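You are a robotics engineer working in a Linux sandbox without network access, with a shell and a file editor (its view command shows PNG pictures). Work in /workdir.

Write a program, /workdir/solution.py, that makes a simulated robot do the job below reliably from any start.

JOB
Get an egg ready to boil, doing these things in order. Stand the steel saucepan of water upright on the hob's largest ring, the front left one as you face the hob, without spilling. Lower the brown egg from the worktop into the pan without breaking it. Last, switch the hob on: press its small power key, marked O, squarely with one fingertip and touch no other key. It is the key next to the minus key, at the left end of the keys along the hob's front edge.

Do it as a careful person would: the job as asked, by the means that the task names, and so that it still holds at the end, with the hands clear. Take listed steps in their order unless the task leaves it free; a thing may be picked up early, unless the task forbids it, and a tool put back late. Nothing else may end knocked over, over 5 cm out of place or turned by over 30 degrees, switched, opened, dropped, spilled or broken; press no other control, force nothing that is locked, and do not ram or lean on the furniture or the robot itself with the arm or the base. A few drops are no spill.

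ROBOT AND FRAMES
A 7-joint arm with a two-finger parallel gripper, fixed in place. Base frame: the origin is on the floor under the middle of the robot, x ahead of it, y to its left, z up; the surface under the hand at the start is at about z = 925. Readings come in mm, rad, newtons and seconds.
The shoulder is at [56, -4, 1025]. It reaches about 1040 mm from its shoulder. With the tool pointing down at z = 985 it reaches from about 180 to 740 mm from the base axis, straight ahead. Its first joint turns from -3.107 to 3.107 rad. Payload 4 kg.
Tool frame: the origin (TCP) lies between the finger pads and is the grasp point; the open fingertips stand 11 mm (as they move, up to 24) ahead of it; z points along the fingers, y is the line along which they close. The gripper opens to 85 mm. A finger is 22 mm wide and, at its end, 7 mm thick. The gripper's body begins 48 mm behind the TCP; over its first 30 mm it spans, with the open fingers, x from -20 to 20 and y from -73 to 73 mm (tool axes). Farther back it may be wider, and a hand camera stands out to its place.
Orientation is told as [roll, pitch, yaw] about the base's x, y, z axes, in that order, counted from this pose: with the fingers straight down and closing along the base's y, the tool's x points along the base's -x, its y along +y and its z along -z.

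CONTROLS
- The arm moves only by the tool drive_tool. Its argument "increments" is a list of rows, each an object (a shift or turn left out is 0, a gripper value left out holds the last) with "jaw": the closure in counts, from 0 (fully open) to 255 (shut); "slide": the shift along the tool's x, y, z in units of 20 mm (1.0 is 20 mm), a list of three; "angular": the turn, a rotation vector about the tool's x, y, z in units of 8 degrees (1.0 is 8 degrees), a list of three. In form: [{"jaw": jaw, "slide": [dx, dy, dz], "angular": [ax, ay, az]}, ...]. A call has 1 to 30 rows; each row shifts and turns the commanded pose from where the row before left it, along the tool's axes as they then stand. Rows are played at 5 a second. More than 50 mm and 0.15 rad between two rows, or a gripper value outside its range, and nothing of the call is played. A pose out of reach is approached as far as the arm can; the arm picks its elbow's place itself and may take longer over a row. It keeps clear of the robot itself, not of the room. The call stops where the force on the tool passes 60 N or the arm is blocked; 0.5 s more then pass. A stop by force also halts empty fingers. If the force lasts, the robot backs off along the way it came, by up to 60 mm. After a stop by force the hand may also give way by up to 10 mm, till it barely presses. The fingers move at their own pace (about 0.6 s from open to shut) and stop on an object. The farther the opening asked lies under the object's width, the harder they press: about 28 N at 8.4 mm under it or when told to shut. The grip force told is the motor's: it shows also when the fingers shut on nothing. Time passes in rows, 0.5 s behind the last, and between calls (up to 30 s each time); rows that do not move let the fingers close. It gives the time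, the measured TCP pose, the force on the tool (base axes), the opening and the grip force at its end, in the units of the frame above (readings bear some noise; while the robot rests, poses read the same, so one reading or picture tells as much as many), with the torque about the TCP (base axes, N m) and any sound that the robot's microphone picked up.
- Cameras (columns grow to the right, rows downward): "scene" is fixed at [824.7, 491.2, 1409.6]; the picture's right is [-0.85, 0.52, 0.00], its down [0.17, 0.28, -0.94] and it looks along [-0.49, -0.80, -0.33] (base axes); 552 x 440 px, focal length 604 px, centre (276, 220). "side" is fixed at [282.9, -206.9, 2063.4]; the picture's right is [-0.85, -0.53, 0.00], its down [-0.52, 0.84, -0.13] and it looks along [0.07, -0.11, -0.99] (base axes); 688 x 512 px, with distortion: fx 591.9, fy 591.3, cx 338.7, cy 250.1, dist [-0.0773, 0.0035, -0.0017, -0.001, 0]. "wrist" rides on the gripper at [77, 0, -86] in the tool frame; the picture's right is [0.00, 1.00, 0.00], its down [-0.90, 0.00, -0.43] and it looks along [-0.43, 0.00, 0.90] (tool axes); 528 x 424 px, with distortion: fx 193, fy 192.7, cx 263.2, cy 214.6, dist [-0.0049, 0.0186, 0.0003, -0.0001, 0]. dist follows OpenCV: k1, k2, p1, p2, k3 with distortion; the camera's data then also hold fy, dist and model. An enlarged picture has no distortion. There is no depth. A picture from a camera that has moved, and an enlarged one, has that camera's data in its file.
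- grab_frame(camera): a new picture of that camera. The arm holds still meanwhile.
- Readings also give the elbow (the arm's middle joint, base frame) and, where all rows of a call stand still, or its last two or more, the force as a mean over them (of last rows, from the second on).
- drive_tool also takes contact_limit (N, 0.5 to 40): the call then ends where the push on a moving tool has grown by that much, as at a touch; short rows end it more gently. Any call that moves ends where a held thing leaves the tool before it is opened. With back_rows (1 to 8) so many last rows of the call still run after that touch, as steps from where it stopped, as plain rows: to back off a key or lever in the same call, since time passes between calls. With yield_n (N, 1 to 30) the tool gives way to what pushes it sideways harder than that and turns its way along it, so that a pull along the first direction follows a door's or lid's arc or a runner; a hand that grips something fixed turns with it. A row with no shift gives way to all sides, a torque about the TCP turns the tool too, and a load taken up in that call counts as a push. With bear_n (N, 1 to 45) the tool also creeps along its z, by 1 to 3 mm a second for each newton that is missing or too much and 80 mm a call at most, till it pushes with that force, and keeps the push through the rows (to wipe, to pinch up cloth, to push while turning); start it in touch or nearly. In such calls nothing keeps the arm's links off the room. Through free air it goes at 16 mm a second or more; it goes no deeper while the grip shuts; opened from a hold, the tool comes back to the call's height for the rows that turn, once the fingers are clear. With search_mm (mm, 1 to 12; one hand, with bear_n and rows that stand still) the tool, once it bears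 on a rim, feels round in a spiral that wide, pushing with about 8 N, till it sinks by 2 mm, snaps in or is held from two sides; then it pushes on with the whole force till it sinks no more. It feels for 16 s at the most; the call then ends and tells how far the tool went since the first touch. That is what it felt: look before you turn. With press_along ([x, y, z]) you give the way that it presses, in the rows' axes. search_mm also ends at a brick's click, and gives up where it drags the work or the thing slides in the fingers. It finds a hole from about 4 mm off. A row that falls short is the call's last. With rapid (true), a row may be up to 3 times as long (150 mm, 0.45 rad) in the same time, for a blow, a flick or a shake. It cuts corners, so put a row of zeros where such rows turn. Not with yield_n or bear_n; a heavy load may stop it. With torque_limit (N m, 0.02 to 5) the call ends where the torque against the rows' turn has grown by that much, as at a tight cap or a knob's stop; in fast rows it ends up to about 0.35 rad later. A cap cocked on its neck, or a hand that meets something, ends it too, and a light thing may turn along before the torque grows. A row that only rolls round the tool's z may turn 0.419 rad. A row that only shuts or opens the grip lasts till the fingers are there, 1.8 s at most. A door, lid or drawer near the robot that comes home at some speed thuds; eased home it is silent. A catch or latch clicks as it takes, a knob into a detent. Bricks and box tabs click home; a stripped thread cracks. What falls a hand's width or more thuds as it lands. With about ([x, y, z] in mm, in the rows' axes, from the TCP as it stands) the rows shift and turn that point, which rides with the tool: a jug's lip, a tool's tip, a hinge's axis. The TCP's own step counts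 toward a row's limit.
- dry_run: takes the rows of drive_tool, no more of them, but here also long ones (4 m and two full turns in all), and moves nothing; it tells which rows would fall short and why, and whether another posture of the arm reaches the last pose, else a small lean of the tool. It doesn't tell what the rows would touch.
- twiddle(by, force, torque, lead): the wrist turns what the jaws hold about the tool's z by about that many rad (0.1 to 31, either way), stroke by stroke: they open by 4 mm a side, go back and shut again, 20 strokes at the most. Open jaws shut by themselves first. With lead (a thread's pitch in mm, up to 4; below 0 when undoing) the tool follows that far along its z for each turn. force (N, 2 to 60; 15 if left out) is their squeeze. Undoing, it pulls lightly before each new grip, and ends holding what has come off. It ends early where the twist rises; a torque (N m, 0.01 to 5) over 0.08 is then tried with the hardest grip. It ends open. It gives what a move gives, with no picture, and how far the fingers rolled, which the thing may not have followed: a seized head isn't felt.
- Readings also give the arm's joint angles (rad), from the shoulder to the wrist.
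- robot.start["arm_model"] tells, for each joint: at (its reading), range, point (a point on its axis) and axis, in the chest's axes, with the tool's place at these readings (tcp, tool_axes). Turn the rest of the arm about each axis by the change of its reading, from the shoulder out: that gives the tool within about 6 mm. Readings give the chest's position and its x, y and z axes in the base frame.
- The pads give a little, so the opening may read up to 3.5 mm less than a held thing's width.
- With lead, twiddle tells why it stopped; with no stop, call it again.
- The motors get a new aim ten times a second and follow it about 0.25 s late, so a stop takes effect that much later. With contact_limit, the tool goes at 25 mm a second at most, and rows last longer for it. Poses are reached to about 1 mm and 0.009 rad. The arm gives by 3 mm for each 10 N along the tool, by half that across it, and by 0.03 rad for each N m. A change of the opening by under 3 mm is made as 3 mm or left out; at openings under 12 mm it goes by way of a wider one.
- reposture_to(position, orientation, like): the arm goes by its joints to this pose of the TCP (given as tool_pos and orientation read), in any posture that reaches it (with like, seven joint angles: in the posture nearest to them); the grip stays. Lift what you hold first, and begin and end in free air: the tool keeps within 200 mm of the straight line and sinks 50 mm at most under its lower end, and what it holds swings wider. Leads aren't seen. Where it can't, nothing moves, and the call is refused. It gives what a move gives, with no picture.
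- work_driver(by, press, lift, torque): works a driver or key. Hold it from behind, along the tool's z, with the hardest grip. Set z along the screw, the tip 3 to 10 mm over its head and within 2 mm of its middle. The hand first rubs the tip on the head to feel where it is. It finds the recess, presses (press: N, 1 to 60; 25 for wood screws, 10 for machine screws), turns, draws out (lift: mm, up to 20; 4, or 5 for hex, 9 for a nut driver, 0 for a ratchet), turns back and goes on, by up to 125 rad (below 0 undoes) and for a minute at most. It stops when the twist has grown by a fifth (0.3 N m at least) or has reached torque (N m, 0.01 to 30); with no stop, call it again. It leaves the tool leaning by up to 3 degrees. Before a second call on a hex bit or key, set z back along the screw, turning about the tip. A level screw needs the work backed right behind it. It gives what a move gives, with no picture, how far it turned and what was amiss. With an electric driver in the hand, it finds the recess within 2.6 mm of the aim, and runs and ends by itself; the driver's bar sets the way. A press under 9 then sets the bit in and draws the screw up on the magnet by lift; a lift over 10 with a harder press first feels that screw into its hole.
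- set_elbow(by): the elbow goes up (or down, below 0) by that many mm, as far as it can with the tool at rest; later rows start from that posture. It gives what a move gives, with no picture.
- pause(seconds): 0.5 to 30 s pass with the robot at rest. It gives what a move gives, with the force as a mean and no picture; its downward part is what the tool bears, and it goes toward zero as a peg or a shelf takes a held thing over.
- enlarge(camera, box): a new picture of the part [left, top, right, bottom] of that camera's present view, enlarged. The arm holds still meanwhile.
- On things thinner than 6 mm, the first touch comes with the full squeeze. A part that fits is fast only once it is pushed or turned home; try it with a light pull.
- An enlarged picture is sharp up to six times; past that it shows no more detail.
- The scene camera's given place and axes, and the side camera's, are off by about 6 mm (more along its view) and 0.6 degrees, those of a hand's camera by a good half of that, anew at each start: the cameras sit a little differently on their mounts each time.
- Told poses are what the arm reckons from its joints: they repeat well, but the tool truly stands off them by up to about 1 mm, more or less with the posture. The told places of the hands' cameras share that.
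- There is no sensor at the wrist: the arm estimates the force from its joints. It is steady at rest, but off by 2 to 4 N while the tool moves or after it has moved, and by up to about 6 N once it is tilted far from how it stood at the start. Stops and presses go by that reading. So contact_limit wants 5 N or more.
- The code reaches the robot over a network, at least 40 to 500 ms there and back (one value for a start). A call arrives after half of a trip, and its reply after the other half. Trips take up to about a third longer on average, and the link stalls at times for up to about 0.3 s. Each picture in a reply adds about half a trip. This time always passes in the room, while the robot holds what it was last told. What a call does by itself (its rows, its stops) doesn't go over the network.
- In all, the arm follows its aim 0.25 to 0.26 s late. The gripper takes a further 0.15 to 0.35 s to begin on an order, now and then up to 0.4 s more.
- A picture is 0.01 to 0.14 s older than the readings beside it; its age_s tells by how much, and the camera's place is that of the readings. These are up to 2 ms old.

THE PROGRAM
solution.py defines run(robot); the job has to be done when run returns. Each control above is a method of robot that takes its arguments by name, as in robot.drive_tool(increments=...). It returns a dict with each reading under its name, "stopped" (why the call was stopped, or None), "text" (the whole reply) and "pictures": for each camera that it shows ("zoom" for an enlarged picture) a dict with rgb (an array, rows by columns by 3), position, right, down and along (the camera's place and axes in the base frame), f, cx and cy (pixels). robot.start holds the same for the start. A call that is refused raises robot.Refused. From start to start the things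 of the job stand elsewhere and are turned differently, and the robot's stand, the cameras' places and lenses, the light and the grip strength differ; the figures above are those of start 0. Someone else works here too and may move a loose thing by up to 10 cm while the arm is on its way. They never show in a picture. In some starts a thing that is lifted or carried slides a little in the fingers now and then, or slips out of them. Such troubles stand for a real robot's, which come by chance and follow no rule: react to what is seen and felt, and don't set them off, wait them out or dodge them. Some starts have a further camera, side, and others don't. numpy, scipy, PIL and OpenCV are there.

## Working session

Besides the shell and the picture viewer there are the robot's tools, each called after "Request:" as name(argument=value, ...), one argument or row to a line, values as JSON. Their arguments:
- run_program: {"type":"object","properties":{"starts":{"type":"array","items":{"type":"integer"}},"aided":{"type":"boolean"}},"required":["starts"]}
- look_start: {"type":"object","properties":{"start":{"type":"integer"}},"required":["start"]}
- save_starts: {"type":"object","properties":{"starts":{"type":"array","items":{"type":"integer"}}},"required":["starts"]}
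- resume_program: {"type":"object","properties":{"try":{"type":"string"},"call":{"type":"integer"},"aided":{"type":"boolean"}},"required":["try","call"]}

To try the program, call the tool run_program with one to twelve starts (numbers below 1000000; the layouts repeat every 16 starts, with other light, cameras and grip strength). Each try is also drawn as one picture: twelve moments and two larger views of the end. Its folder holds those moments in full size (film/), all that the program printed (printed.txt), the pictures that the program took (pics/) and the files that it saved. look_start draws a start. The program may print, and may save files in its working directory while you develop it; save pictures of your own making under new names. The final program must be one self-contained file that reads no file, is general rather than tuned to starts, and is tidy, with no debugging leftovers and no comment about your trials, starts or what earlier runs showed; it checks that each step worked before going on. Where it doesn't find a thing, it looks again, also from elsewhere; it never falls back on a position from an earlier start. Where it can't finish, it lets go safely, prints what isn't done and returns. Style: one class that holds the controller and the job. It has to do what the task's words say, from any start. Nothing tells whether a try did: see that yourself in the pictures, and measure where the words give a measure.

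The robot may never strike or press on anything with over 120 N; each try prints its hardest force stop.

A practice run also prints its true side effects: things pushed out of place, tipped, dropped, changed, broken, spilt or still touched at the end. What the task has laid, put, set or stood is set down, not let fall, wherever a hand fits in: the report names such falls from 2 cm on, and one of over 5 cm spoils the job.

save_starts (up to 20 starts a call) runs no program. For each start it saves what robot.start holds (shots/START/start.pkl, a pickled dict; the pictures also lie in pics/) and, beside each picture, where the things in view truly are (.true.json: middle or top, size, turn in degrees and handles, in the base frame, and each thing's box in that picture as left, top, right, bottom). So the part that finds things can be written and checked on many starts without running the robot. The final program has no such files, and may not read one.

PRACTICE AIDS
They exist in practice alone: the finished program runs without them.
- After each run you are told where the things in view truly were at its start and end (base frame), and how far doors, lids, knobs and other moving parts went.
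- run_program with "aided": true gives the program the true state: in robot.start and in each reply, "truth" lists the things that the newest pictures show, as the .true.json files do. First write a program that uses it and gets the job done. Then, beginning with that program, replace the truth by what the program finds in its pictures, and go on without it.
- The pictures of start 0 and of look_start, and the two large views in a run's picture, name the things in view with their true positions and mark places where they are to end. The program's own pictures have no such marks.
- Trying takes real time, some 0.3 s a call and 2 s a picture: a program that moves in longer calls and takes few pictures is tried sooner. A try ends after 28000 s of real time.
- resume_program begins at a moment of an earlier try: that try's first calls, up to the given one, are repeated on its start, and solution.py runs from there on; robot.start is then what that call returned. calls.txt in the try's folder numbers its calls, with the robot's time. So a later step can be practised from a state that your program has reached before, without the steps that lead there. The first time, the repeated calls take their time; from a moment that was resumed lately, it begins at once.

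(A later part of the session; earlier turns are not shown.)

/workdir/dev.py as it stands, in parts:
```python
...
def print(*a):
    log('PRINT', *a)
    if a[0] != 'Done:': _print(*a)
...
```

Request:
run_program(
  starts=[16000,16017,16034,16051,16068,16085,16102,16119,16136,16153,16170,16187],
)

```text
start 16000: the program ran to its end; ended at 141 s after 66 calls; force stops 0; side effects: none; picture: runs/013_start16000/film.png
truly, at the start (base frame, mm): saucepan middle [629.0, -240.0, 986.0], turned 40.0 degrees; hob front left ring top [290.0, -647.0, 931.0], turned -135.0 degrees; egg middle [396.0, -236.0, 945.0], turned 176.0 degrees; hob power key middle [158.0, -540.0, 931.0], slid to -0.0 (shut 0.0, open 2.0)
truly, at the end (base frame, mm): saucepan middle [347.0, -601.0, 992.0], turned 37.0 degrees; hob front left ring top [290.0, -647.0, 931.0], turned -135.0 degrees; egg middle [294.0, -665.0, 956.0], turned 109.0 degrees; hob power key middle [158.0, -540.0, 931.0], slid to -0.0 (shut 0.0, open 2.0); hob minus key middle [130.0, -568.0, 931.0], slid to -0.0 (shut 0.0, open 2.0); hob plus key middle [102.0, -597.0, 931.0], slid to -0.0 (shut 0.0, open 2.0); hob one zone key middle [60.0, -639.0, 931.0], slid to -0.0 (shut 0.0, open 2.0); hob two zone key middle [31.0, -668.0, 931.0], slid to -0.0 (shut 0.0, open 2.0); hob three zone key middle [3.0, -696.0, 931.0], slid to -0.0 (shut 0.0, open 2.0); hob four zone key middle [-25.0, -724.0, 931.0], slid to -0.0 (shut 0.0, open 2.0); cutlery drawer middle [143.0, -727.0, 787.0], slid to 0.0 (shut 0.0, open 410.0)
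truly, parts that move: hob power key slides from 0 (shut) to 2 (open) mm: -0 at the start, -0 to 0.8 on the way, -0 at the end; hob minus key slides from 0 (shut) to 2 (open) mm: -0 at the start, -0 to -0 on the way, -0 at the end; hob plus key slides from 0 (shut) to 2 (open) mm: -0 at the start, -0 to -0 on the way, -0 at the end; hob one zone key slides from 0 (shut) to 2 (open) mm: -0 at the start, -0 to -0 on the way, -0 at the end; hob two zone key slides from 0 (shut) to 2 (open) mm: -0 at the start, -0 to -0 on the way, -0 at the end; hob three zone key slides from 0 (shut) to 2 (open) mm: -0 at the start, -0 to -0 on the way, -0 at the end; hob four zone key slides from 0 (shut) to 2 (open) mm: -0 at the start, -0 to -0 on the way, -0 at the end; cutlery drawer slides from 0 (shut) to 410 (open) mm: 0 at the start, 0 to 0 on the way, 0 at the end
Done: standing the saucepan on the ring
Done: lowering the egg into the pan
Done: switching the hob on

start 16017: the program ran to its end; ended at 174 s after 70 calls; force stops 0; side effects: none; picture: runs/013_start16017/film.png
truly, at the start (base frame, mm): saucepan middle [525.0, -420.0, 986.0], turned -135.0 degrees; hob front left ring top [325.0, -682.0, 931.0], turned -135.0 degrees; egg middle [447.0, -290.0, 945.0], turned 14.0 degrees; hob power key middle [194.0, -576.0, 931.0], slid to -0.0 (shut 0.0, open 2.0); hob minus key middle [166.0, -604.0, 931.0], slid to -0.0 (shut 0.0, open 2.0); hob plus key middle [137.0, -632.0, 931.0], slid to -0.0 (shut 0.0, open 2.0); hob one zone key middle [95.0, -675.0, 931.0], slid to -0.0 (shut 0.0, open 2.0)
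truly, at the end (base frame, mm): saucepan middle [276.0, -735.0, 992.0], turned -134.0 degrees; hob front left ring top [325.0, -682.0, 931.0], turned -135.0 degrees; egg middle [335.0, -701.0, 956.0], turned -67.0 degrees; hob power key middle [194.0, -576.0, 931.0], slid to -0.0 (shut 0.0, open 2.0); hob minus key middle [166.0, -604.0, 931.0], slid to -0.0 (shut 0.0, open 2.0); hob plus key middle [137.0, -632.0, 931.0], slid to -0.0 (shut 0.0, open 2.0); hob one zone key middle [95.0, -675.0, 931.0], slid to -0.0 (shut 0.0, open 2.0); hob two zone key middle [67.0, -703.0, 931.0], slid to -0.0 (shut 0.0, open 2.0); hob three zone key middle [38.0, -731.0, 931.0], slid to -0.0 (shut 0.0, open 2.0); hob four zone key middle [10.0, -759.0, 931.0], slid to -0.0 (shut 0.0, open 2.0)
truly, parts that move: hob power key slides from 0 (shut) to 2 (open) mm: -0 at the start, -0 to 0.5 on the way, -0 at the end; hob minus key slides from 0 (shut) to 2 (open) mm: -0 at the start, -0 to -0 on the way, -0 at the end; hob plus key slides from 0 (shut) to 2 (open) mm: -0 at the start, -0 to -0 on the way, -0 at the end; hob one zone key slides from 0 (shut) to 2 (open) mm: -0 at the start, -0 to -0 on the way, -0 at the end; hob two zone key slides from 0 (shut) to 2 (open) mm: -0 at the start, -0 to -0 on the way, -0 at the end; hob three zone key slides from 0 (shut) to 2 (open) mm: -0 at the start, -0 to -0 on the way, -0 at the end; hob four zone key slides from 0 (shut) to 2 (open) mm: -0 at the start, -0 to -0 on the way, -0 at the end; cutlery drawer slides from 0 (shut) to 410 (open) mm: 0 at the start, 0 to 0 on the way, 0 at the end
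Done: standing the saucepan on the ring
Done: lowering the egg into the pan
Done: switching the hob on

start 16034: the program ran to its end; ended at 159 s after 70 calls; force stops 0; side effects: none; picture: runs/013_start16034/film.png
truly, at the start (base frame, mm): saucepan middle [493.0, -341.0, 986.0], turned -135.0 degrees; hob front left ring top [290.0, -647.0, 931.0], turned -135.0 degrees; egg middle [297.0, -365.0, 945.0], turned -141.0 degrees; hob power key middle [158.0, -540.0, 931.0], slid to -0.0 (shut 0.0, open 2.0)
truly, at the end (base frame, mm): saucepan middle [235.0, -699.0, 992.0], turned -136.0 degrees; hob front left ring top [290.0, -647.0, 931.0], turned -135.0 degrees; egg middle [299.0, -665.0, 956.0], turned -72.0 degrees; hob power key middle [158.0, -540.0, 931.0], slid to -0.0 (shut 0.0, open 2.0); hob minus key middle [130.0, -568.0, 931.0], slid to -0.0 (shut 0.0, open 2.0); hob plus key middle [102.0, -597.0, 931.0], slid to -0.0 (shut 0.0, open 2.0); hob one zone key middle [60.0, -639.0, 931.0], slid to -0.0 (shut 0.0, open 2.0); hob two zone key middle [31.0, -668.0, 931.0], slid to -0.0 (shut 0.0, open 2.0); cutlery drawer middle [143.0, -727.0, 787.0], slid to 0.0 (shut 0.0, open 410.0)
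truly, parts that move: hob power key slides from 0 (shut) to 2 (open) mm: -0 at the start, -0 to 1 on the way, -0 at the end; hob minus key slides from 0 (shut) to 2 (open) mm: -0 at the start, -0 to -0 on the way, -0 at the end; hob plus key slides from 0 (shut) to 2 (open) mm: -0 at the start, -0 to -0 on the way, -0 at the end; hob one zone key slides from 0 (shut) to 2 (open) mm: -0 at the start, -0 to -0 on the way, -0 at the end; hob two zone key slides from 0 (shut) to 2 (open) mm: -0 at the start, -0 to -0 on the way, -0 at the end; cutlery drawer slides from 0 (shut) to 410 (open) mm: 0 at the start, 0 to 0 on the way, 0 at the end; hob three zone key slides from 0 (shut) to 2 (open) mm: -0 at the start, -0 to -0 on the way, -0 at the end; hob four zone key slides from 0 (shut) to 2 (open) mm: -0 at the start, -0 to -0 on the way, -0 at the end
Done: standing the saucepan on the ring
Done: lowering the egg into the pan
Done: switching the hob on

start 16051: the program ran to its end; ended at 167 s after 71 calls; force stops 0; side effects: none; picture: runs/013_start16051/film.png
truly, at the start (base frame, mm): saucepan middle [473.0, -407.0, 986.0], turned 36.0 degrees; hob front left ring top [255.0, -682.0, 931.0], turned -135.0 degrees; egg middle [241.0, -350.0, 945.0], turned 33.0 degrees; hob power key middle [123.0, -576.0, 931.0], slid to -0.0 (shut 0.0, open 2.0)
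truly, at the end (base frame, mm): saucepan middle [305.0, -622.0, 992.0], turned 54.0 degrees; hob front left ring top [255.0, -682.0, 931.0], turned -135.0 degrees; egg middle [270.0, -707.0, 956.0], turned 105.0 degrees; hob power key middle [123.0, -576.0, 931.0], slid to -0.0 (shut 0.0, open 2.0); hob minus key middle [95.0, -604.0, 931.0], slid to -0.0 (shut 0.0, open 2.0); hob plus key middle [67.0, -632.0, 931.0], slid to -0.0 (shut 0.0, open 2.0); hob one zone key middle [24.0, -675.0, 931.0], slid to -0.0 (shut 0.0, open 2.0); hob two zone key middle [-4.0, -703.0, 931.0], slid to -0.0 (shut 0.0, open 2.0); hob three zone key middle [-32.0, -731.0, 931.0], slid to -0.0 (shut 0.0, open 2.0); hob four zone key middle [-61.0, -759.0, 931.0], slid to -0.0 (shut 0.0, open 2.0); cutlery drawer middle [107.0, -763.0, 787.0], slid to 0.0 (shut 0.0, open 410.0)
truly, parts that move: hob power key slides from 0 (shut) to 2 (open) mm: -0 at the start, -0 to 0.9 on the way, -0 at the end; hob minus key slides from 0 (shut) to 2 (open) mm: -0 at the start, -0 to -0 on the way, -0 at the end; hob plus key slides from 0 (shut) to 2 (open) mm: -0 at the start, -0 to -0 on the way, -0 at the end; hob one zone key slides from 0 (shut) to 2 (open) mm: -0 at the start, -0 to -0 on the way, -0 at the end; hob two zone key slides from 0 (shut) to 2 (open) mm: -0 at the start, -0 to -0 on the way, -0 at the end; hob three zone key slides from 0 (shut) to 2 (open) mm: -0 at the start, -0 to -0 on the way, -0 at the end; hob four zone key slides from 0 (shut) to 2 (open) mm: -0 at the start, -0 to -0 on the way, -0 at the end; cutlery drawer slides from 0 (shut) to 410 (open) mm: 0 at the start, 0 to 0 on the way, 0 at the end
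Done: standing the saucepan on the ring
Done: lowering the egg into the pan
Done: switching the hob on

start 16068: the program ran to its end; ended at 146 s after 68 calls; force stops 0; side effects: none; picture: runs/013_start16068/film.png
truly, at the start (base frame, mm): saucepan middle [590.0, -358.0, 986.0], turned 37.0 degrees; hob front left ring top [290.0, -718.0, 931.0], turned -135.0 degrees; egg middle [338.0, -367.0, 945.0], turned 22.0 degrees; hob power key middle [159.0, -611.0, 931.0], slid to -0.0 (shut 0.0, open 2.0); hob minus key middle [130.0, -639.0, 931.0], slid to -0.0 (shut 0.0, open 2.0); hob plus key middle [102.0, -667.0, 931.0], slid to -0.0 (shut 0.0, open 2.0)
truly, at the end (base frame, mm): saucepan middle [352.0, -673.0, 992.0], turned 35.0 degrees; hob front left ring top [290.0, -718.0, 931.0], turned -135.0 degrees; egg middle [296.0, -738.0, 956.0], turned -72.0 degrees; hob power key middle [159.0, -611.0, 931.0], slid to -0.0 (shut 0.0, open 2.0); hob minus key middle [130.0, -639.0, 931.0], slid to -0.0 (shut 0.0, open 2.0); hob plus key middle [102.0, -667.0, 931.0], slid to -0.0 (shut 0.0, open 2.0); hob one zone key middle [60.0, -710.0, 931.0], slid to -0.0 (shut 0.0, open 2.0); hob two zone key middle [31.0, -738.0, 931.0], slid to -0.0 (shut 0.0, open 2.0); cutlery drawer middle [143.0, -798.0, 787.0], slid to 0.0 (shut 0.0, open 410.0)
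truly, parts that move: hob power key slides from 0 (shut) to 2 (open) mm: -0 at the start, -0 to 1.3 on the way, -0 at the end; hob minus key slides from 0 (shut) to 2 (open) mm: -0 at the start, -0 to -0 on the way, -0 at the end; hob plus key slides from 0 (shut) to 2 (open) mm: -0 at the start, -0 to -0 on the way, -0 at the end; hob one zone key slides from 0 (shut) to 2 (open) mm: -0 at the start, -0 to -0 on the way, -0 at the end; hob two zone key slides from 0 (shut) to 2 (open) mm: -0 at the start, -0 to -0 on the way, -0 at the end; hob three zone key slides from 0 (shut) to 2 (open) mm: -0 at the start, -0 to -0 on the way, -0 at the end; hob four zone key slides from 0 (shut) to 2 (open) mm: -0 at the start, -0 to -0 on the way, -0 at the end; cutlery drawer slides from 0 (shut) to 410 (open) mm: 0 at the start, 0 to 0 on the way, 0 at the end
Done: standing the saucepan on the ring
Done: lowering the egg into the pan
Done: switching the hob on

start 16085: the program ran to its end; ended at 177 s after 86 calls; force stops 0; side effects: none; picture: runs/013_start16085/film.png
truly, at the start (base frame, mm): saucepan middle [562.0, -319.0, 986.0], turned -146.0 degrees; hob front left ring top [325.0, -612.0, 931.0], turned -135.0 degrees; egg middle [376.0, -236.0, 945.0], turned 64.0 degrees; hob power key middle [194.0, -505.0, 931.0], slid to -0.0 (shut 0.0, open 2.0)
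truly, at the end (base frame, mm): saucepan middle [276.0, -668.0, 992.0], turned -131.0 degrees; hob front left ring top [325.0, -612.0, 931.0], turned -135.0 degrees; egg middle [336.0, -626.0, 956.0], turned 119.0 degrees; hob power key middle [194.0, -505.0, 931.0], slid to -0.0 (shut 0.0, open 2.0); hob minus key middle [166.0, -533.0, 931.0], slid to -0.0 (shut 0.0, open 2.0); hob plus key middle [137.0, -561.0, 931.0], slid to -0.0 (shut 0.0, open 2.0); hob one zone key middle [95.0, -604.0, 931.0], slid to -0.0 (shut 0.0, open 2.0); hob two zone key middle [67.0, -632.0, 931.0], slid to -0.0 (shut 0.0, open 2.0); hob three zone key middle [38.0, -660.0, 931.0], slid to -0.0 (shut 0.0, open 2.0); hob four zone key middle [10.0, -689.0, 931.0], slid to -0.0 (shut 0.0, open 2.0)
truly, parts that move: hob power key slides from 0 (shut) to 2 (open) mm: -0 at the start, -0 to 0.6 on the way, -0 at the end; hob minus key slides from 0 (shut) to 2 (open) mm: -0 at the start, -0 to -0 on the way, -0 at the end; hob plus key slides from 0 (shut) to 2 (open) mm: -0 at the start, -0 to -0 on the way, -0 at the end; hob one zone key slides from 0 (shut) to 2 (open) mm: -0 at the start, -0 to -0 on the way, -0 at the end; hob two zone key slides from 0 (shut) to 2 (open) mm: -0 at the start, -0 to -0 on the way, -0 at the end; hob three zone key slides from 0 (shut) to 2 (open) mm: -0 at the start, -0 to -0 on the way, -0 at the end; hob four zone key slides from 0 (shut) to 2 (open) mm: -0 at the start, -0 to -0 on the way, -0 at the end; cutlery drawer slides from 0 (shut) to 410 (open) mm: 0 at the start, 0 to 0 on the way, 0 at the end
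Done: standing the saucepan on the ring
Done: lowering the egg into the pan
Done: switching the hob on

start 16102: the program ran to its end; ended at 177 s after 92 calls; force stops 0; side effects: none; picture: runs/013_start16102/film.png
truly, at the start (base frame, mm): saucepan middle [550.0, -266.0, 986.0], turned -40.0 degrees; hob front left ring top [290.0, -647.0, 931.0], turned -135.0 degrees; egg middle [316.0, -329.0, 945.0], turned 34.0 degrees; hob power key middle [158.0, -540.0, 931.0], slid to -0.0 (shut 0.0, open 2.0)
truly, at the end (base frame, mm): saucepan middle [253.0, -716.0, 992.0], turned -121.0 degrees; hob front left ring top [290.0, -647.0, 931.0], turned -135.0 degrees; egg middle [301.0, -674.0, 956.0], turned -64.0 degrees; hob power key middle [158.0, -540.0, 931.0], slid to -0.0 (shut 0.0, open 2.0); hob minus key middle [130.0, -568.0, 931.0], slid to -0.0 (shut 0.0, open 2.0); hob plus key middle [102.0, -597.0, 931.0], slid to -0.0 (shut 0.0, open 2.0); hob one zone key middle [60.0, -639.0, 931.0], slid to -0.0 (shut 0.0, open 2.0); hob two zone key middle [31.0, -668.0, 931.0], slid to -0.0 (shut 0.0, open 2.0); hob three zone key middle [3.0, -696.0, 931.0], slid to -0.0 (shut 0.0, open 2.0); hob four zone key middle [-25.0, -724.0, 931.0], slid to -0.0 (shut 0.0, open 2.0); cutlery drawer middle [143.0, -727.0, 787.0], slid to 0.0 (shut 0.0, open 410.0)
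truly, parts that move: hob power key slides from 0 (shut) to 2 (open) mm: -0 at the start, -0 to 1.2 on the way, -0 at the end; hob minus key slides from 0 (shut) to 2 (open) mm: -0 at the start, -0 to -0 on the way, -0 at the end; hob plus key slides from 0 (shut) to 2 (open) mm: -0 at the start, -0 to -0 on the way, -0 at the end; hob one zone key slides from 0 (shut) to 2 (open) mm: -0 at the start, -0 to -0 on the way, -0 at the end; hob two zone key slides from 0 (shut) to 2 (open) mm: -0 at the start, -0 to -0 on the way, -0 at the end; hob three zone key slides from 0 (shut) to 2 (open) mm: -0 at the start, -0 to -0 on the way, -0 at the end; hob four zone key slides from 0 (shut) to 2 (open) mm: -0 at the start, -0 to -0 on the way, -0 at the end; cutlery drawer slides from 0 (shut) to 410 (open) mm: 0 at the start, 0 to 0 on the way, 0 at the end
Done: standing the saucepan on the ring
Done: lowering the egg into the pan
Done: switching the hob on

start 16119: the program ran to its end; ended at 140 s after 70 calls; force stops 0; side effects: none; picture: runs/013_start16119/film.png
truly, at the start (base frame, mm): saucepan middle [530.0, -304.0, 986.0], turned -135.0 degrees; hob front left ring top [290.0, -647.0, 931.0], turned -135.0 degrees; egg middle [307.0, -302.0, 945.0], turned 33.0 degrees; hob power key middle [158.0, -540.0, 931.0], slid to -0.0 (shut 0.0, open 2.0); hob minus key middle [130.0, -569.0, 931.0], slid to -0.0 (shut 0.0, open 2.0); hob plus key middle [102.0, -597.0, 931.0], slid to -0.0 (shut 0.0, open 2.0); hob one zone key middle [59.0, -639.0, 931.0], slid to -0.0 (shut 0.0, open 2.0); hob two zone key middle [31.0, -668.0, 931.0], slid to -0.0 (shut 0.0, open 2.0); hob three zone key middle [3.0, -696.0, 931.0], slid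 to -0.0 (shut 0.0, open 2.0)
truly, at the end (base frame, mm): saucepan middle [233.0, -698.0, 992.0], turned -136.0 degrees; hob front left ring top [290.0, -647.0, 931.0], turned -135.0 degrees; egg middle [292.0, -665.0, 956.0], turned -66.0 degrees; hob power key middle [158.0, -540.0, 931.0], slid to -0.0 (shut 0.0, open 2.0); hob minus key middle [130.0, -569.0, 931.0], slid to -0.0 (shut 0.0, open 2.0); hob plus key middle [102.0, -597.0, 931.0], slid to -0.0 (shut 0.0, open 2.0); hob one zone key middle [59.0, -639.0, 931.0], slid to -0.0 (shut 0.0, open 2.0); hob two zone key middle [31.0, -668.0, 931.0], slid to -0.0 (shut 0.0, open 2.0); hob three zone key middle [3.0, -696.0, 931.0], slid to -0.0 (shut 0.0, open 2.0); hob four zone key middle [-25.0, -724.0, 931.0], slid to -0.0 (shut 0.0, open 2.0); cutlery drawer middle [142.0, -727.0, 787.0], slid to 0.0 (shut 0.0, open 410.0)
truly, parts that move: hob power key slides from 0 (shut) to 2 (open) mm: -0 at the start, -0 to 1.3 on the way, -0 at the end; hob minus key slides from 0 (shut) to 2 (open) mm: -0 at the start, -0 to -0 on the way, -0 at the end; hob plus key slides from 0 (shut) to 2 (open) mm: -0 at the start, -0 to -0 on the way, -0 at the end; hob one zone key slides from 0 (shut) to 2 (open) mm: -0 at the start, -0 to -0 on the way, -0 at the end; hob two zone key slides from 0 (shut) to 2 (open) mm: -0 at the start, -0 to -0 on the way, -0 at the end; hob three zone key slides from 0 (shut) to 2 (open) mm: -0 at the start, -0 to -0 on the way, -0 at the end; hob four zone key slides from 0 (shut) to 2 (open) mm: -0 at the start, -0 to -0 on the way, -0 at the end; cutlery drawer slides from 0 (shut) to 410 (open) mm: 0 at the start, 0 to 0 on the way, 0 at the end
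Done: standing the saucepan on the ring
Done: lowering the egg into the pan
Done: switching the hob on

start 16136: the program ran to its end; ended at 141 s after 68 calls; force stops 0; side effects: none; picture: runs/013_start16136/film.png
truly, at the start (base frame, mm): saucepan middle [540.0, -295.0, 986.0], turned -135.0 degrees; hob front left ring top [290.0, -647.0, 931.0], turned -135.0 degrees; egg middle [306.0, -358.0, 945.0], turned -22.0 degrees; hob power key middle [158.0, -540.0, 931.0], slid to -0.0 (shut 0.0, open 2.0); hob minus key middle [130.0, -569.0, 931.0], slid to -0.0 (shut 0.0, open 2.0); hob plus key middle [102.0, -597.0, 931.0], slid to -0.0 (shut 0.0, open 2.0); hob one zone key middle [59.0, -639.0, 931.0], slid to -0.0 (shut 0.0, open 2.0); hob two zone key middle [31.0, -668.0, 931.0], slid to -0.0 (shut 0.0, open 2.0); hob three zone key middle [3.0, -696.0, 931.0], slid to -0.0 (shut 0.0, open 2.0)
truly, at the end (base frame, mm): saucepan middle [237.0, -703.0, 992.0], turned -135.0 degrees; hob front left ring top [290.0, -647.0, 931.0], turned -135.0 degrees; egg middle [300.0, -669.0, 956.0], turned -69.0 degrees; hob power key middle [158.0, -540.0, 931.0], slid to -0.0 (shut 0.0, open 2.0); hob minus key middle [130.0, -569.0, 931.0], slid to -0.0 (shut 0.0, open 2.0); hob plus key middle [102.0, -597.0, 931.0], slid to -0.0 (shut 0.0, open 2.0); hob one zone key middle [59.0, -639.0, 931.0], slid to -0.0 (shut 0.0, open 2.0); hob two zone key middle [31.0, -668.0, 931.0], slid to -0.0 (shut 0.0, open 2.0); hob three zone key middle [3.0, -696.0, 931.0], slid to -0.0 (shut 0.0, open 2.0); hob four zone key middle [-25.0, -724.0, 931.0], slid to -0.0 (shut 0.0, open 2.0); cutlery drawer middle [142.0, -727.0, 787.0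], slid to 0.0 (shut 0.0, open 410.0)
truly, parts that move: hob power key slides from 0 (shut) to 2 (open) mm: -0 at the start, -0 to 0.6 on the way, -0 at the end; hob minus key slides from 0 (shut) to 2 (open) mm: -0 at the start, -0 to -0 on the way, -0 at the end; hob plus key slides from 0 (shut) to 2 (open) mm: -0 at the start, -0 to -0 on the way, -0 at the end; hob one zone key slides from 0 (shut) to 2 (open) mm: -0 at the start, -0 to -0 on the way, -0 at the end; hob two zone key slides from 0 (shut) to 2 (open) mm: -0 at the start, -0 to -0 on the way, -0 at the end; hob three zone key slides from 0 (shut) to 2 (open) mm: -0 at the start, -0 to -0 on the way, -0 at the end; hob four zone key slides from 0 (shut) to 2 (open) mm: -0 at the start, -0 to -0 on the way, -0 at the end; cutlery drawer slides from 0 (shut) to 410 (open) mm: 0 at the start, 0 to 0 on the way, 0 at the end
Done: standing the saucepan on the ring
Done: lowering the egg into the pan
Done: switching the hob on

start 16153: the program ran to its end; ended at 145 s after 71 calls; force stops 0; side effects: none; picture: runs/013_start16153/film.png
truly, at the start (base frame, mm): saucepan middle [469.0, -379.0, 986.0], turned -128.0 degrees; hob front left ring top [290.0, -647.0, 931.0], turned -135.0 degrees; egg middle [305.0, -285.0, 945.0], turned 99.0 degrees; hob power key middle [158.0, -540.0, 931.0], slid to -0.0 (shut 0.0, open 2.0); hob minus key middle [130.0, -568.0, 931.0], slid to -0.0 (shut 0.0, open 2.0); hob plus key middle [102.0, -597.0, 931.0], slid to -0.0 (shut 0.0, open 2.0)
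truly, at the end (base frame, mm): saucepan middle [246.0, -708.0, 992.0], turned -126.0 degrees; hob front left ring top [290.0, -647.0, 931.0], turned -135.0 degrees; egg middle [298.0, -665.0, 956.0], turned 112.0 degrees; hob power key middle [158.0, -540.0, 931.0], slid to -0.0 (shut 0.0, open 2.0); hob minus key middle [130.0, -568.0, 931.0], slid to -0.0 (shut 0.0, open 2.0); hob plus key middle [102.0, -597.0, 931.0], slid to -0.0 (shut 0.0, open 2.0); hob one zone key middle [60.0, -639.0, 931.0], slid to -0.0 (shut 0.0, open 2.0); hob two zone key middle [31.0, -668.0, 931.0], slid to -0.0 (shut 0.0, open 2.0); hob three zone key middle [3.0, -696.0, 931.0], slid to -0.0 (shut 0.0, open 2.0); hob four zone key middle [-25.0, -724.0, 931.0], slid to -0.0 (shut 0.0, open 2.0); cutlery drawer middle [143.0, -727.0, 787.0], slid to 0.0 (shut 0.0, open 410.0)
truly, parts that move: hob power key slides from 0 (shut) to 2 (open) mm: -0 at the start, -0 to 1.2 on the way, -0 at the end; hob minus key slides from 0 (shut) to 2 (open) mm: -0 at the start, -0 to -0 on the way, -0 at the end; hob plus key slides from 0 (shut) to 2 (open) mm: -0 at the start, -0 to -0 on the way, -0 at the end; hob one zone key slides from 0 (shut) to 2 (open) mm: -0 at the start, -0 to -0 on the way, -0 at the end; hob two zone key slides from 0 (shut) to 2 (open) mm: -0 at the start, -0 to -0 on the way, -0 at the end; hob three zone key slides from 0 (shut) to 2 (open) mm: -0 at the start, -0 to -0 on the way, -0 at the end; hob four zone key slides from 0 (shut) to 2 (open) mm: -0 at the start, -0 to -0 on the way, -0 at the end; cutlery drawer slides from 0 (shut) to 410 (open) mm: 0 at the start, 0 to 0 on the way, 0 at the end
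Done: standing the saucepan on the ring
Done: lowering the egg into the pan
Done: switching the hob on

start 16170: the program ran to its end; ended at 156 s after 69 calls; force stops 0; side effects: none; picture: runs/013_start16170/film.png
truly, at the start (base frame, mm): saucepan middle [526.0, -206.0, 986.0], turned 137.0 degrees; hob front left ring top [255.0, -612.0, 931.0], turned -135.0 degrees; egg middle [253.0, -267.0, 945.0], turned 151.0 degrees; hob power key middle [123.0, -505.0, 931.0], slid to -0.0 (shut 0.0, open 2.0); hob minus key middle [95.0, -533.0, 931.0], slid to -0.0 (shut 0.0, open 2.0)
truly, at the end (base frame, mm): saucepan middle [307.0, -555.0, 992.0], turned 46.0 degrees; hob front left ring top [255.0, -612.0, 931.0], turned -135.0 degrees; egg middle [261.0, -626.0, 956.0], turned 116.0 degrees; hob power key middle [123.0, -505.0, 931.0], slid to -0.0 (shut 0.0, open 2.0); hob minus key middle [95.0, -533.0, 931.0], slid to -0.0 (shut 0.0, open 2.0); hob plus key middle [67.0, -561.0, 931.0], slid to -0.0 (shut 0.0, open 2.0); hob one zone key middle [24.0, -604.0, 931.0], slid to -0.0 (shut 0.0, open 2.0); hob two zone key middle [-4.0, -632.0, 931.0], slid to -0.0 (shut 0.0, open 2.0); hob three zone key middle [-32.0, -660.0, 931.0], slid to -0.0 (shut 0.0, open 2.0); hob four zone key middle [-61.0, -689.0, 931.0], slid to -0.0 (shut 0.0, open 2.0)
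truly, parts that move: hob power key slides from 0 (shut) to 2 (open) mm: -0 at the start, -0 to 0.9 on the way, -0 at the end; hob minus key slides from 0 (shut) to 2 (open) mm: -0 at the start, -0 to -0 on the way, -0 at the end; hob plus key slides from 0 (shut) to 2 (open) mm: -0 at the start, -0 to -0 on the way, -0 at the end; hob one zone key slides from 0 (shut) to 2 (open) mm: -0 at the start, -0 to -0 on the way, -0 at the end; hob two zone key slides from 0 (shut) to 2 (open) mm: -0 at the start, -0 to -0 on the way, -0 at the end; hob three zone key slides from 0 (shut) to 2 (open) mm: -0 at the start, -0 to -0 on the way, -0 at the end; hob four zone key slides from 0 (shut) to 2 (open) mm: -0 at the start, -0 to -0 on the way, -0 at the end; kettle switch turns from 0 (shut) to 14 (open) degrees: 0 at the start, 0 to 0 on the way, 0 at the end
Done: standing the saucepan on the ring
Done: lowering the egg into the pan
Done: switching the hob on

start 16187: the program ran to its end; ended at 141 s after 75 calls; force stops 0; side effects: none; picture: runs/013_start16187/film.png
truly, at the start (base frame, mm): saucepan middle [465.0, -272.0, 986.0], turned 49.0 degrees; hob front left ring top [255.0, -612.0, 931.0], turned -135.0 degrees; egg middle [228.0, -298.0, 945.0], turned 30.0 degrees; hob power key middle [123.0, -505.0, 931.0], slid to -0.0 (shut 0.0, open 2.0); hob minus key middle [95.0, -533.0, 931.0], slid to -0.0 (shut 0.0, open 2.0); hob plus key middle [67.0, -561.0, 931.0], slid to -0.0 (shut 0.0, open 2.0); hob one zone key middle [24.0, -604.0, 931.0], slid to -0.0 (shut 0.0, open 2.0); hob two zone key middle [-4.0, -632.0, 931.0], slid to -0.0 (shut 0.0, open 2.0); hob three zone key middle [-32.0, -660.0, 931.0], slid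 to -0.0 (shut 0.0, open 2.0)
truly, at the end (base frame, mm): saucepan middle [307.0, -556.0, 992.0], turned 48.0 degrees; hob front left ring top [255.0, -612.0, 931.0], turned -135.0 degrees; egg middle [264.0, -630.0, 956.0], turned 108.0 degrees; hob power key middle [123.0, -505.0, 931.0], slid to -0.0 (shut 0.0, open 2.0); hob minus key middle [95.0, -533.0, 931.0], slid to -0.0 (shut 0.0, open 2.0); hob plus key middle [67.0, -561.0, 931.0], slid to -0.0 (shut 0.0, open 2.0); hob one zone key middle [24.0, -604.0, 931.0], slid to -0.0 (shut 0.0, open 2.0); hob two zone key middle [-4.0, -632.0, 931.0], slid to -0.0 (shut 0.0, open 2.0); hob three zone key middle [-32.0, -660.0, 931.0], slid to -0.0 (shut 0.0, open 2.0); hob four zone key middle [-61.0, -689.0, 931.0], slid to -0.0 (shut 0.0, open 2.0)
truly, parts that move: hob power key slides from 0 (shut) to 2 (open) mm: -0 at the start, -0 to 0.7 on the way, -0 at the end; hob minus key slides from 0 (shut) to 2 (open) mm: -0 at the start, -0 to -0 on the way, -0 at the end; hob plus key slides from 0 (shut) to 2 (open) mm: -0 at the start, -0 to -0 on the way, -0 at the end; hob one zone key slides from 0 (shut) to 2 (open) mm: -0 at the start, -0 to -0 on the way, -0 at the end; hob two zone key slides from 0 (shut) to 2 (open) mm: -0 at the start, -0 to -0 on the way, -0 at the end; hob three zone key slides from 0 (shut) to 2 (open) mm: -0 at the start, -0 to -0 on the way, -0 at the end; hob four zone key slides from 0 (shut) to 2 (open) mm: -0 at the start, -0 to -0 on the way, -0 at the end; cutlery drawer slides from 0 (shut) to 410 (open) mm: 0 at the start, 0 to 0 on the way, 0 at the end
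Done: standing the saucepan on the ring
Done: lowering the egg into the pan
Done: switching the hob on
```

```bash
cd /workdir && tail -9 runs/013_start16017/calls.txt | cut -c1-400; ls runs/013_start16017 runs/013_start16017/film; for d in runs/013_start*; do echo $d $(grep -v "^Done" $d/printed.txt | head -5); done
```

```text
62 154.6 s grab_frame
63 157.2 s drive_tool
64 160.2 s drive_tool
65 162.0 s drive_tool
66 163.2 s drive_tool
67 164.9 s drive_tool
68 169.4 s drive_tool
69 171.3 s drive_tool
70 173.5 s drive_tool
runs/013_start16017:
calls.txt
film
film.png
pics
printed.txt
solution.py

runs/013_start16017/film:
00_0s.png
01_11s.png
02_27s.png
03_48s.png
04_65s.png
05_79s.png
06_90s.png
07_103s.png
08_118s.png
09_143s.png
10_160s.png
11_174s.png
runs/013_start16000
runs/013_start16017
runs/013_start16034
runs/013_start16051
runs/013_start16068
runs/013_start16085
runs/013_start16102
runs/013_start16119
runs/013_start16136
runs/013_start16153
runs/013_start16170
runs/013_start16187
```

View /workdir/runs/013_start16017/film.png

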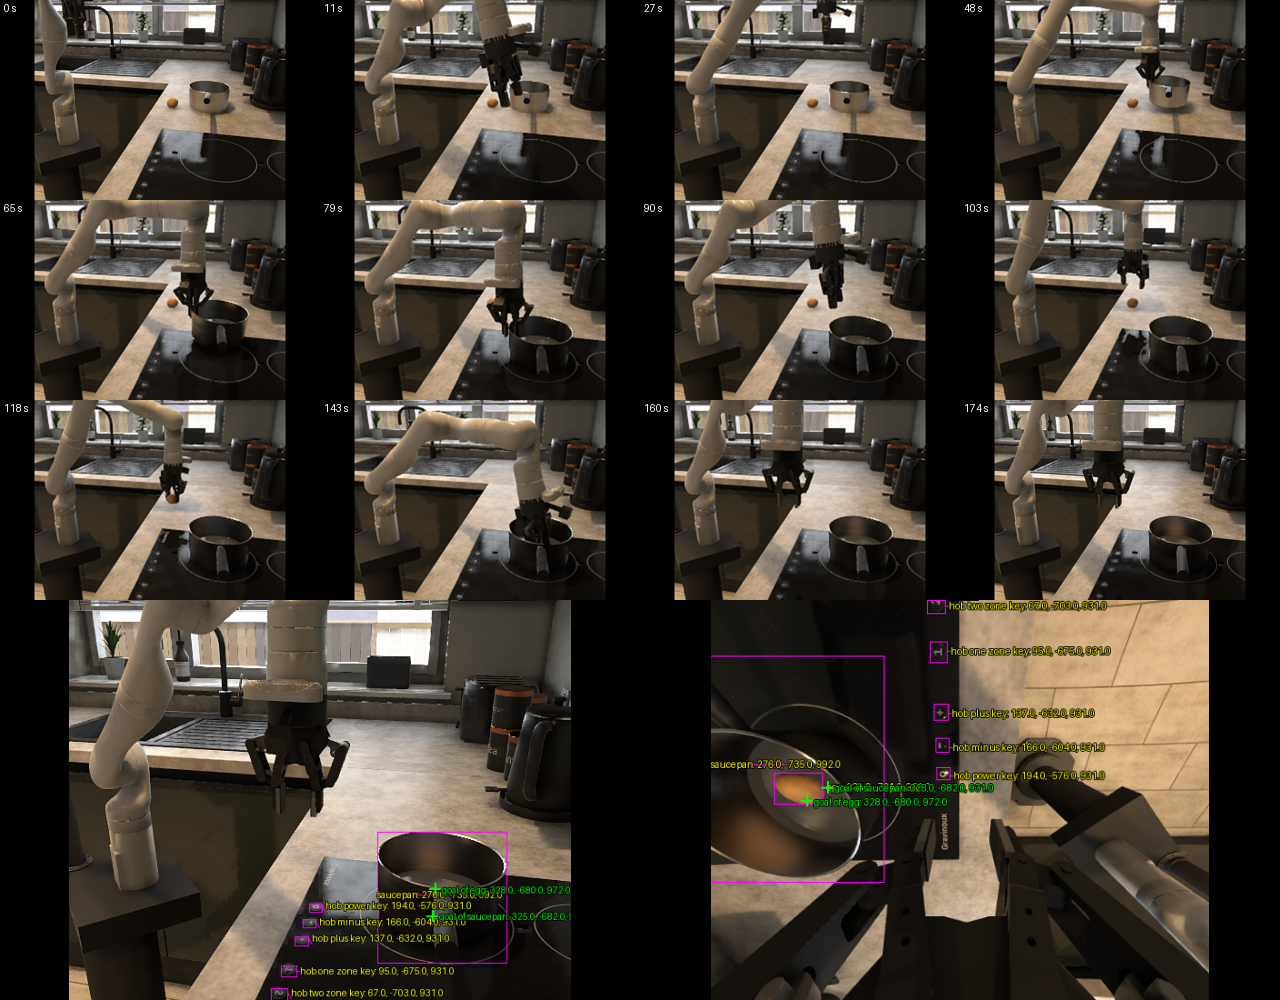

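```bash
cd /workdir && cat > solution.py <<'E'
def run(robot):
    r = robot.start
    print('start', r['tool_pos'], r['ft_force'])
    robot.drive_tool(increments=[{"slide": [0, 0, 0.25]}])
    for i in range(26):
        r = robot.drive_tool(increments=[{"slide": [0, 0, 0.4 / 20]}, {}, {}])
        key = None
        for cam in ('wrist',):
            g = robot.grab_frame(camera=cam)
            key = [t for t in g.get('truth', []) if 'power' in t['name']]
        k = {a: b for a, b in key[0].items() if a not in ('name', 'box', 'size', 'centre', 'yaw', 'tilt', 'foot_top_z')} if key else None
        print(i, r['tool_pos'][2], r['ft_force'][2], r.get('heard'), g.get('heard'), k)
        if r['ft_force'][2] > 22:
            break
    r = robot.drive_tool(increments=[{"slide": [0, 0, -1]}] * 2)
    print(r.get('heard'))
E
```

```text
(no output)
```

Request:
resume_program(
  try="013_start16017",
  call=67,
  aided=true,
)

```text
start 16017: the program ran to its end; ended at 226 s after 54 calls; force stops 0; side effects: none; picture: runs/014_start16017/film.png
truly, at the start (base frame, mm): saucepan middle [525.0, -420.0, 986.0], turned -135.0 degrees; hob front left ring top [325.0, -682.0, 931.0], turned -135.0 degrees; egg middle [447.0, -290.0, 945.0], turned 14.0 degrees; hob power key middle [194.0, -576.0, 931.0], slid to -0.0 (shut 0.0, open 2.0); hob minus key middle [166.0, -604.0, 931.0], slid to -0.0 (shut 0.0, open 2.0); hob plus key middle [137.0, -632.0, 931.0], slid to -0.0 (shut 0.0, open 2.0); hob one zone key middle [95.0, -675.0, 931.0], slid to -0.0 (shut 0.0, open 2.0)
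truly, at the end (base frame, mm): saucepan middle [276.0, -735.0, 992.0], turned -134.0 degrees; hob front left ring top [325.0, -682.0, 931.0], turned -135.0 degrees; egg middle [335.0, -701.0, 956.0], turned -67.0 degrees; hob power key middle [194.0, -576.0, 931.0], slid to -0.0 (shut 0.0, open 2.0); hob minus key middle [166.0, -604.0, 931.0], slid to -0.0 (shut 0.0, open 2.0); hob plus key middle [137.0, -632.0, 931.0], slid to -0.0 (shut 0.0, open 2.0); hob one zone key middle [95.0, -675.0, 931.0], slid to -0.0 (shut 0.0, open 2.0); hob two zone key middle [67.0, -703.0, 931.0], slid to -0.0 (shut 0.0, open 2.0); hob three zone key middle [38.0, -731.0, 931.0], slid to -0.0 (shut 0.0, open 2.0); hob four zone key middle [10.0, -759.0, 931.0], slid to -0.0 (shut 0.0, open 2.0)
truly, parts that move: hob power key slides from 0 (shut) to 2 (open) mm: -0 at the start, -0 to 1.3 on the way, -0 at the end; hob minus key slides from 0 (shut) to 2 (open) mm: -0 at the start, -0 to -0 on the way, -0 at the end; hob plus key slides from 0 (shut) to 2 (open) mm: -0 at the start, -0 to -0 on the way, -0 at the end; hob one zone key slides from 0 (shut) to 2 (open) mm: -0 at the start, -0 to -0 on the way, -0 at the end; hob two zone key slides from 0 (shut) to 2 (open) mm: -0 at the start, -0 to -0 on the way, -0 at the end; hob three zone key slides from 0 (shut) to 2 (open) mm: -0 at the start, -0 to -0 on the way, -0 at the end; hob four zone key slides from 0 (shut) to 2 (open) mm: -0 at the start, -0 to -0 on the way, -0 at the end; cutlery drawer slides from 0 (shut) to 410 (open) mm: 0 at the start, 0 to 0 on the way, 0 at the end
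 'axis': [0.0, 0.0, -1.0], 'now': 0.4, 'shut_open': [0.0, 2.0]}
9 953.7 3.3 click None {'handles': [[194.0, -576.0, 932.0]], 'moves': 'slides', 'axis': [0.0, 0.0, -1.0], 'now': 0.9, 'shut_open': [0.0, 2.0]}
10 953.7 3.3 None None {'handles': [[194.0, -576.0, 932.0]], 'moves': 'slides', 'axis': [0.0, 0.0, -1.0], 'now': 0.9, 'shut_open': [0.0, 2.0]}
11 953.5 3.7 None None {'handles': [[194.0, -576.0, 931.0]], 'moves': 'slides', 'axis': [0.0, 0.0, -1.0], 'now': 1.0, 'shut_open': [0.0, 2.0]}
12 953.5 3.7 None None {'handles': [[194.0, -576.0, 931.0]], 'moves': 'slides', 'axis': [0.0, 0.0, -1.0], 'now': 1.1, 'shut_open': [0.0, 2.0]}
13 953.4 3.9 None None {'handles': [[194.0, -576.0, 931.0]], 'moves': 'slides', 'axis': [0.0, 0.0, -1.0], 'now': 1.1, 'shut_open': [0.0, 2.0]}
14 952.8 4.7 None None {'handles': [[194.0, -576.0, 931.0]], 'moves': 'slides', 'axis': [0.0, 0.0, -1.0], 'now': 1.2, 'shut_open': [0.0, 2.0]}
15 952.8 4.8 None None {'handles': [[194.0, -576.0, 931.0]], 'moves': 'slides', 'axis': [0.0, 0.0, -1.0], 'now': 1.2, 'shut_open': [0.0, 2.0]}
16 952.8 4.7 None None {'handles': [[194.0, -576.0, 931.0]], 'moves': 'slides', 'axis': [0.0, 0.0, -1.0], 'now': 1.2, 'shut_open': [0.0, 2.0]}
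17 952.8 4.8 None None {'handles': [[194.0, -576.0, 931.0]], 'moves': 'slides', 'axis': [0.0, 0.0, -1.0], 'now': 1.2, 'shut_open': [0.0, 2.0]}
18 952.8 6.6 None None {'handles': [[194.0, -576.0, 931.0]], 'moves': 'slides', 'axis': [0.0, 0.0, -1.0], 'now': 1.3, 'shut_open': [0.0, 2.0]}
19 952.8 6.6 None None {'handles': [[194.0, -576.0, 931.0]], 'moves': 'slides', 'axis': [0.0, 0.0, -1.0], 'now': 1.3, 'shut_open': [0.0, 2.0]}
20 952.5 7.7 None None {'handles': [[194.0, -576.0, 931.0]], 'moves': 'slides', 'axis': [0.0, 0.0, -1.0], 'now': 1.2, 'shut_open': [0.0, 2.0]}
21 952.5 7.8 None None {'handles': [[194.0, -576.0, 931.0]], 'moves': 'slides', 'axis': [0.0, 0.0, -1.0], 'now': 1.2, 'shut_open': [0.0, 2.0]}
22 952.5 7.5 None None {'handles': [[194.0, -576.0, 931.0]], 'moves': 'slides', 'axis': [0.0, 0.0, -1.0], 'now': 1.2, 'shut_open': [0.0, 2.0]}
23 952.5 8.5 None None {'handles': [[194.0, -576.0, 931.0]], 'moves': 'slides', 'axis': [0.0, 0.0, -1.0], 'now': 1.2, 'shut_open': [0.0, 2.0]}
24 952.4 9.4 None None {'handles': [[194.0, -576.0, 931.0]], 'moves': 'slides', 'axis': [0.0, 0.0, -1.0], 'now': 1.2, 'shut_open': [0.0, 2.0]}
25 952.4 9.5 None None {'handles': [[194.0, -576.0, 931.0]], 'moves': 'slides', 'axis': [0.0, 0.0, -1.0], 'now': 1.2, 'shut_open': [0.0, 2.0]}
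None
```

```bash
cd /workdir && cp main.py solution.py && head -12 runs/014_start16017/printed.txt | sed "s/{'handles.*'now'/now/" ; ls runs/014_start16017/pics | head -5; python3 - <<'E'
import cv2,glob,numpy as np
d='/workdir/runs/014_start16017/pics/'
f=sorted(glob.glob(d+'*wrist*.png'));print(len(f),f[:3])
a,b=cv2.imread(f[7]),cv2.imread(f[13])
g='/workdir/runs/013_start16017/film/'
c,e=cv2.imread(g+'10_160s.png'),cv2.imread(g+'11_174s.png')
c,e=[cv2.resize(x,(528,424)) for x in (c,e)]
cv2.imwrite('tmp/a.png',np.vstack([np.hstack([a,b]),np.hstack([c,e])]))
E
```

```text
start [175.9, -559.4, 961.1] [0.8, 0.2, -0.3]
0 956.5 -0.3 None None now: -0.0, 'shut_open': [0.0, 2.0]}
1 955.3 0.0 None None now: -0.0, 'shut_open': [0.0, 2.0]}
2 955.4 -0.2 None None now: -0.0, 'shut_open': [0.0, 2.0]}
3 955.4 0.0 None None now: -0.0, 'shut_open': [0.0, 2.0]}
4 954.8 0.6 None None now: -0.0, 'shut_open': [0.0, 2.0]}
5 954.8 0.7 None None now: -0.0, 'shut_open': [0.0, 2.0]}
6 954.5 2.0 None None now: 0.2, 'shut_open': [0.0, 2.0]}
7 954.5 2.2 None None now: 0.2, 'shut_open': [0.0, 2.0]}
8 954.3 2.6 None None now: 0.4, 'shut_open': [0.0, 2.0]}
9 953.7 3.3 click None now: 0.9, 'shut_open': [0.0, 2.0]}
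10 953.7 3.3 None None now: 0.9, 'shut_open': [0.0, 2.0]}
093_wrist.json
093_wrist.png
096_wrist.json
096_wrist.png
098_wrist.json
26 ['/workdir/runs/014_start16017/pics/093_wrist.png', '/workdir/runs/014_start16017/pics/096_wrist.png', '/workdir/runs/014_start16017/pics/098_wrist.png']
```

View /workdir/tmp/a.png

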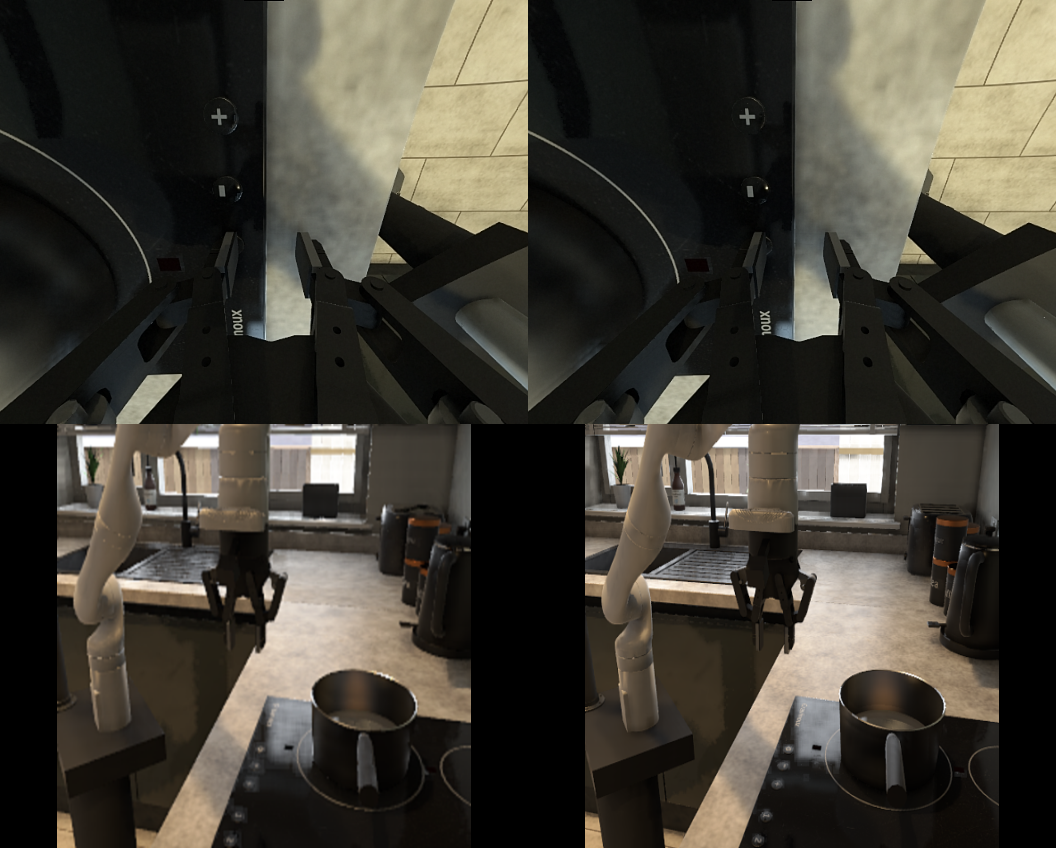

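```bash
cd /workdir && cat > solution.py <<'E'
import numpy as np, cv2
def run(robot):
    def key():
        g = robot.grab_frame(camera='wrist')
        k = [t for t in g.get('truth', []) if 'power' in t['name']]
        return k[0]['now'] if k else None, g
    def shot(name):
        k, g = key()
        cv2.imwrite(name + '.png', g['pictures']['wrist']['rgb'][:, :, ::-1])
        print(name, k, [t['name'] for t in g.get('truth', [])])
    shot('a_before')
    r = robot.drive_tool(increments=[{"slide": [0, 0, 0.05]}] * 16)
    print(r['tool_pos'], r['ft_force'], r.get('heard'), key()[0])
    r = robot.pause(seconds=3); print(r.get('heard'))
    r = robot.drive_tool(increments=[{"slide": [0, 0, -0.8]}]); print(r.get('heard'))
    shot('b_after_first')
    r = robot.pause(seconds=10); print(r.get('heard'))
    shot('c_later')
    # lean the fingertip so that only its corner meets the key
    r = robot.drive_tool(increments=[{"angular": [0, 1, 0]}] * 3, about=[0, -23.5, 21]); print(r['tool_pos'], r['orientation'])
    a = np.radians(24)
    down = np.array([-np.sin(a), 0, np.cos(a)]); fwd = np.array([np.cos(a), 0, np.sin(a)])
    for s in (1, -1):
        r = robot.drive_tool(increments=[{"slide": (fwd * 9 * s / 20).tolist()}]); z0 = r['tool_pos'][2]
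        print('side', s, r['tool_pos'])
        n = 0
        while n < 9 and r['ft_force'][2] < 14:
            r = robot.drive_tool(increments=[{"slide": (down * 1.5 / 20).tolist()}, {}]); n += 1
            print(r['tool_pos'][2], r['ft_force'][2], r.get('heard'), key()[0])
        r = robot.drive_tool(increments=[{"slide": (-down * 1.5 * n / 20).tolist()}, {"slide": (-fwd * 9 * s / 20).tolist()}])
        shot('d_corner%d' % s)
E
```

```text
(no output)
```

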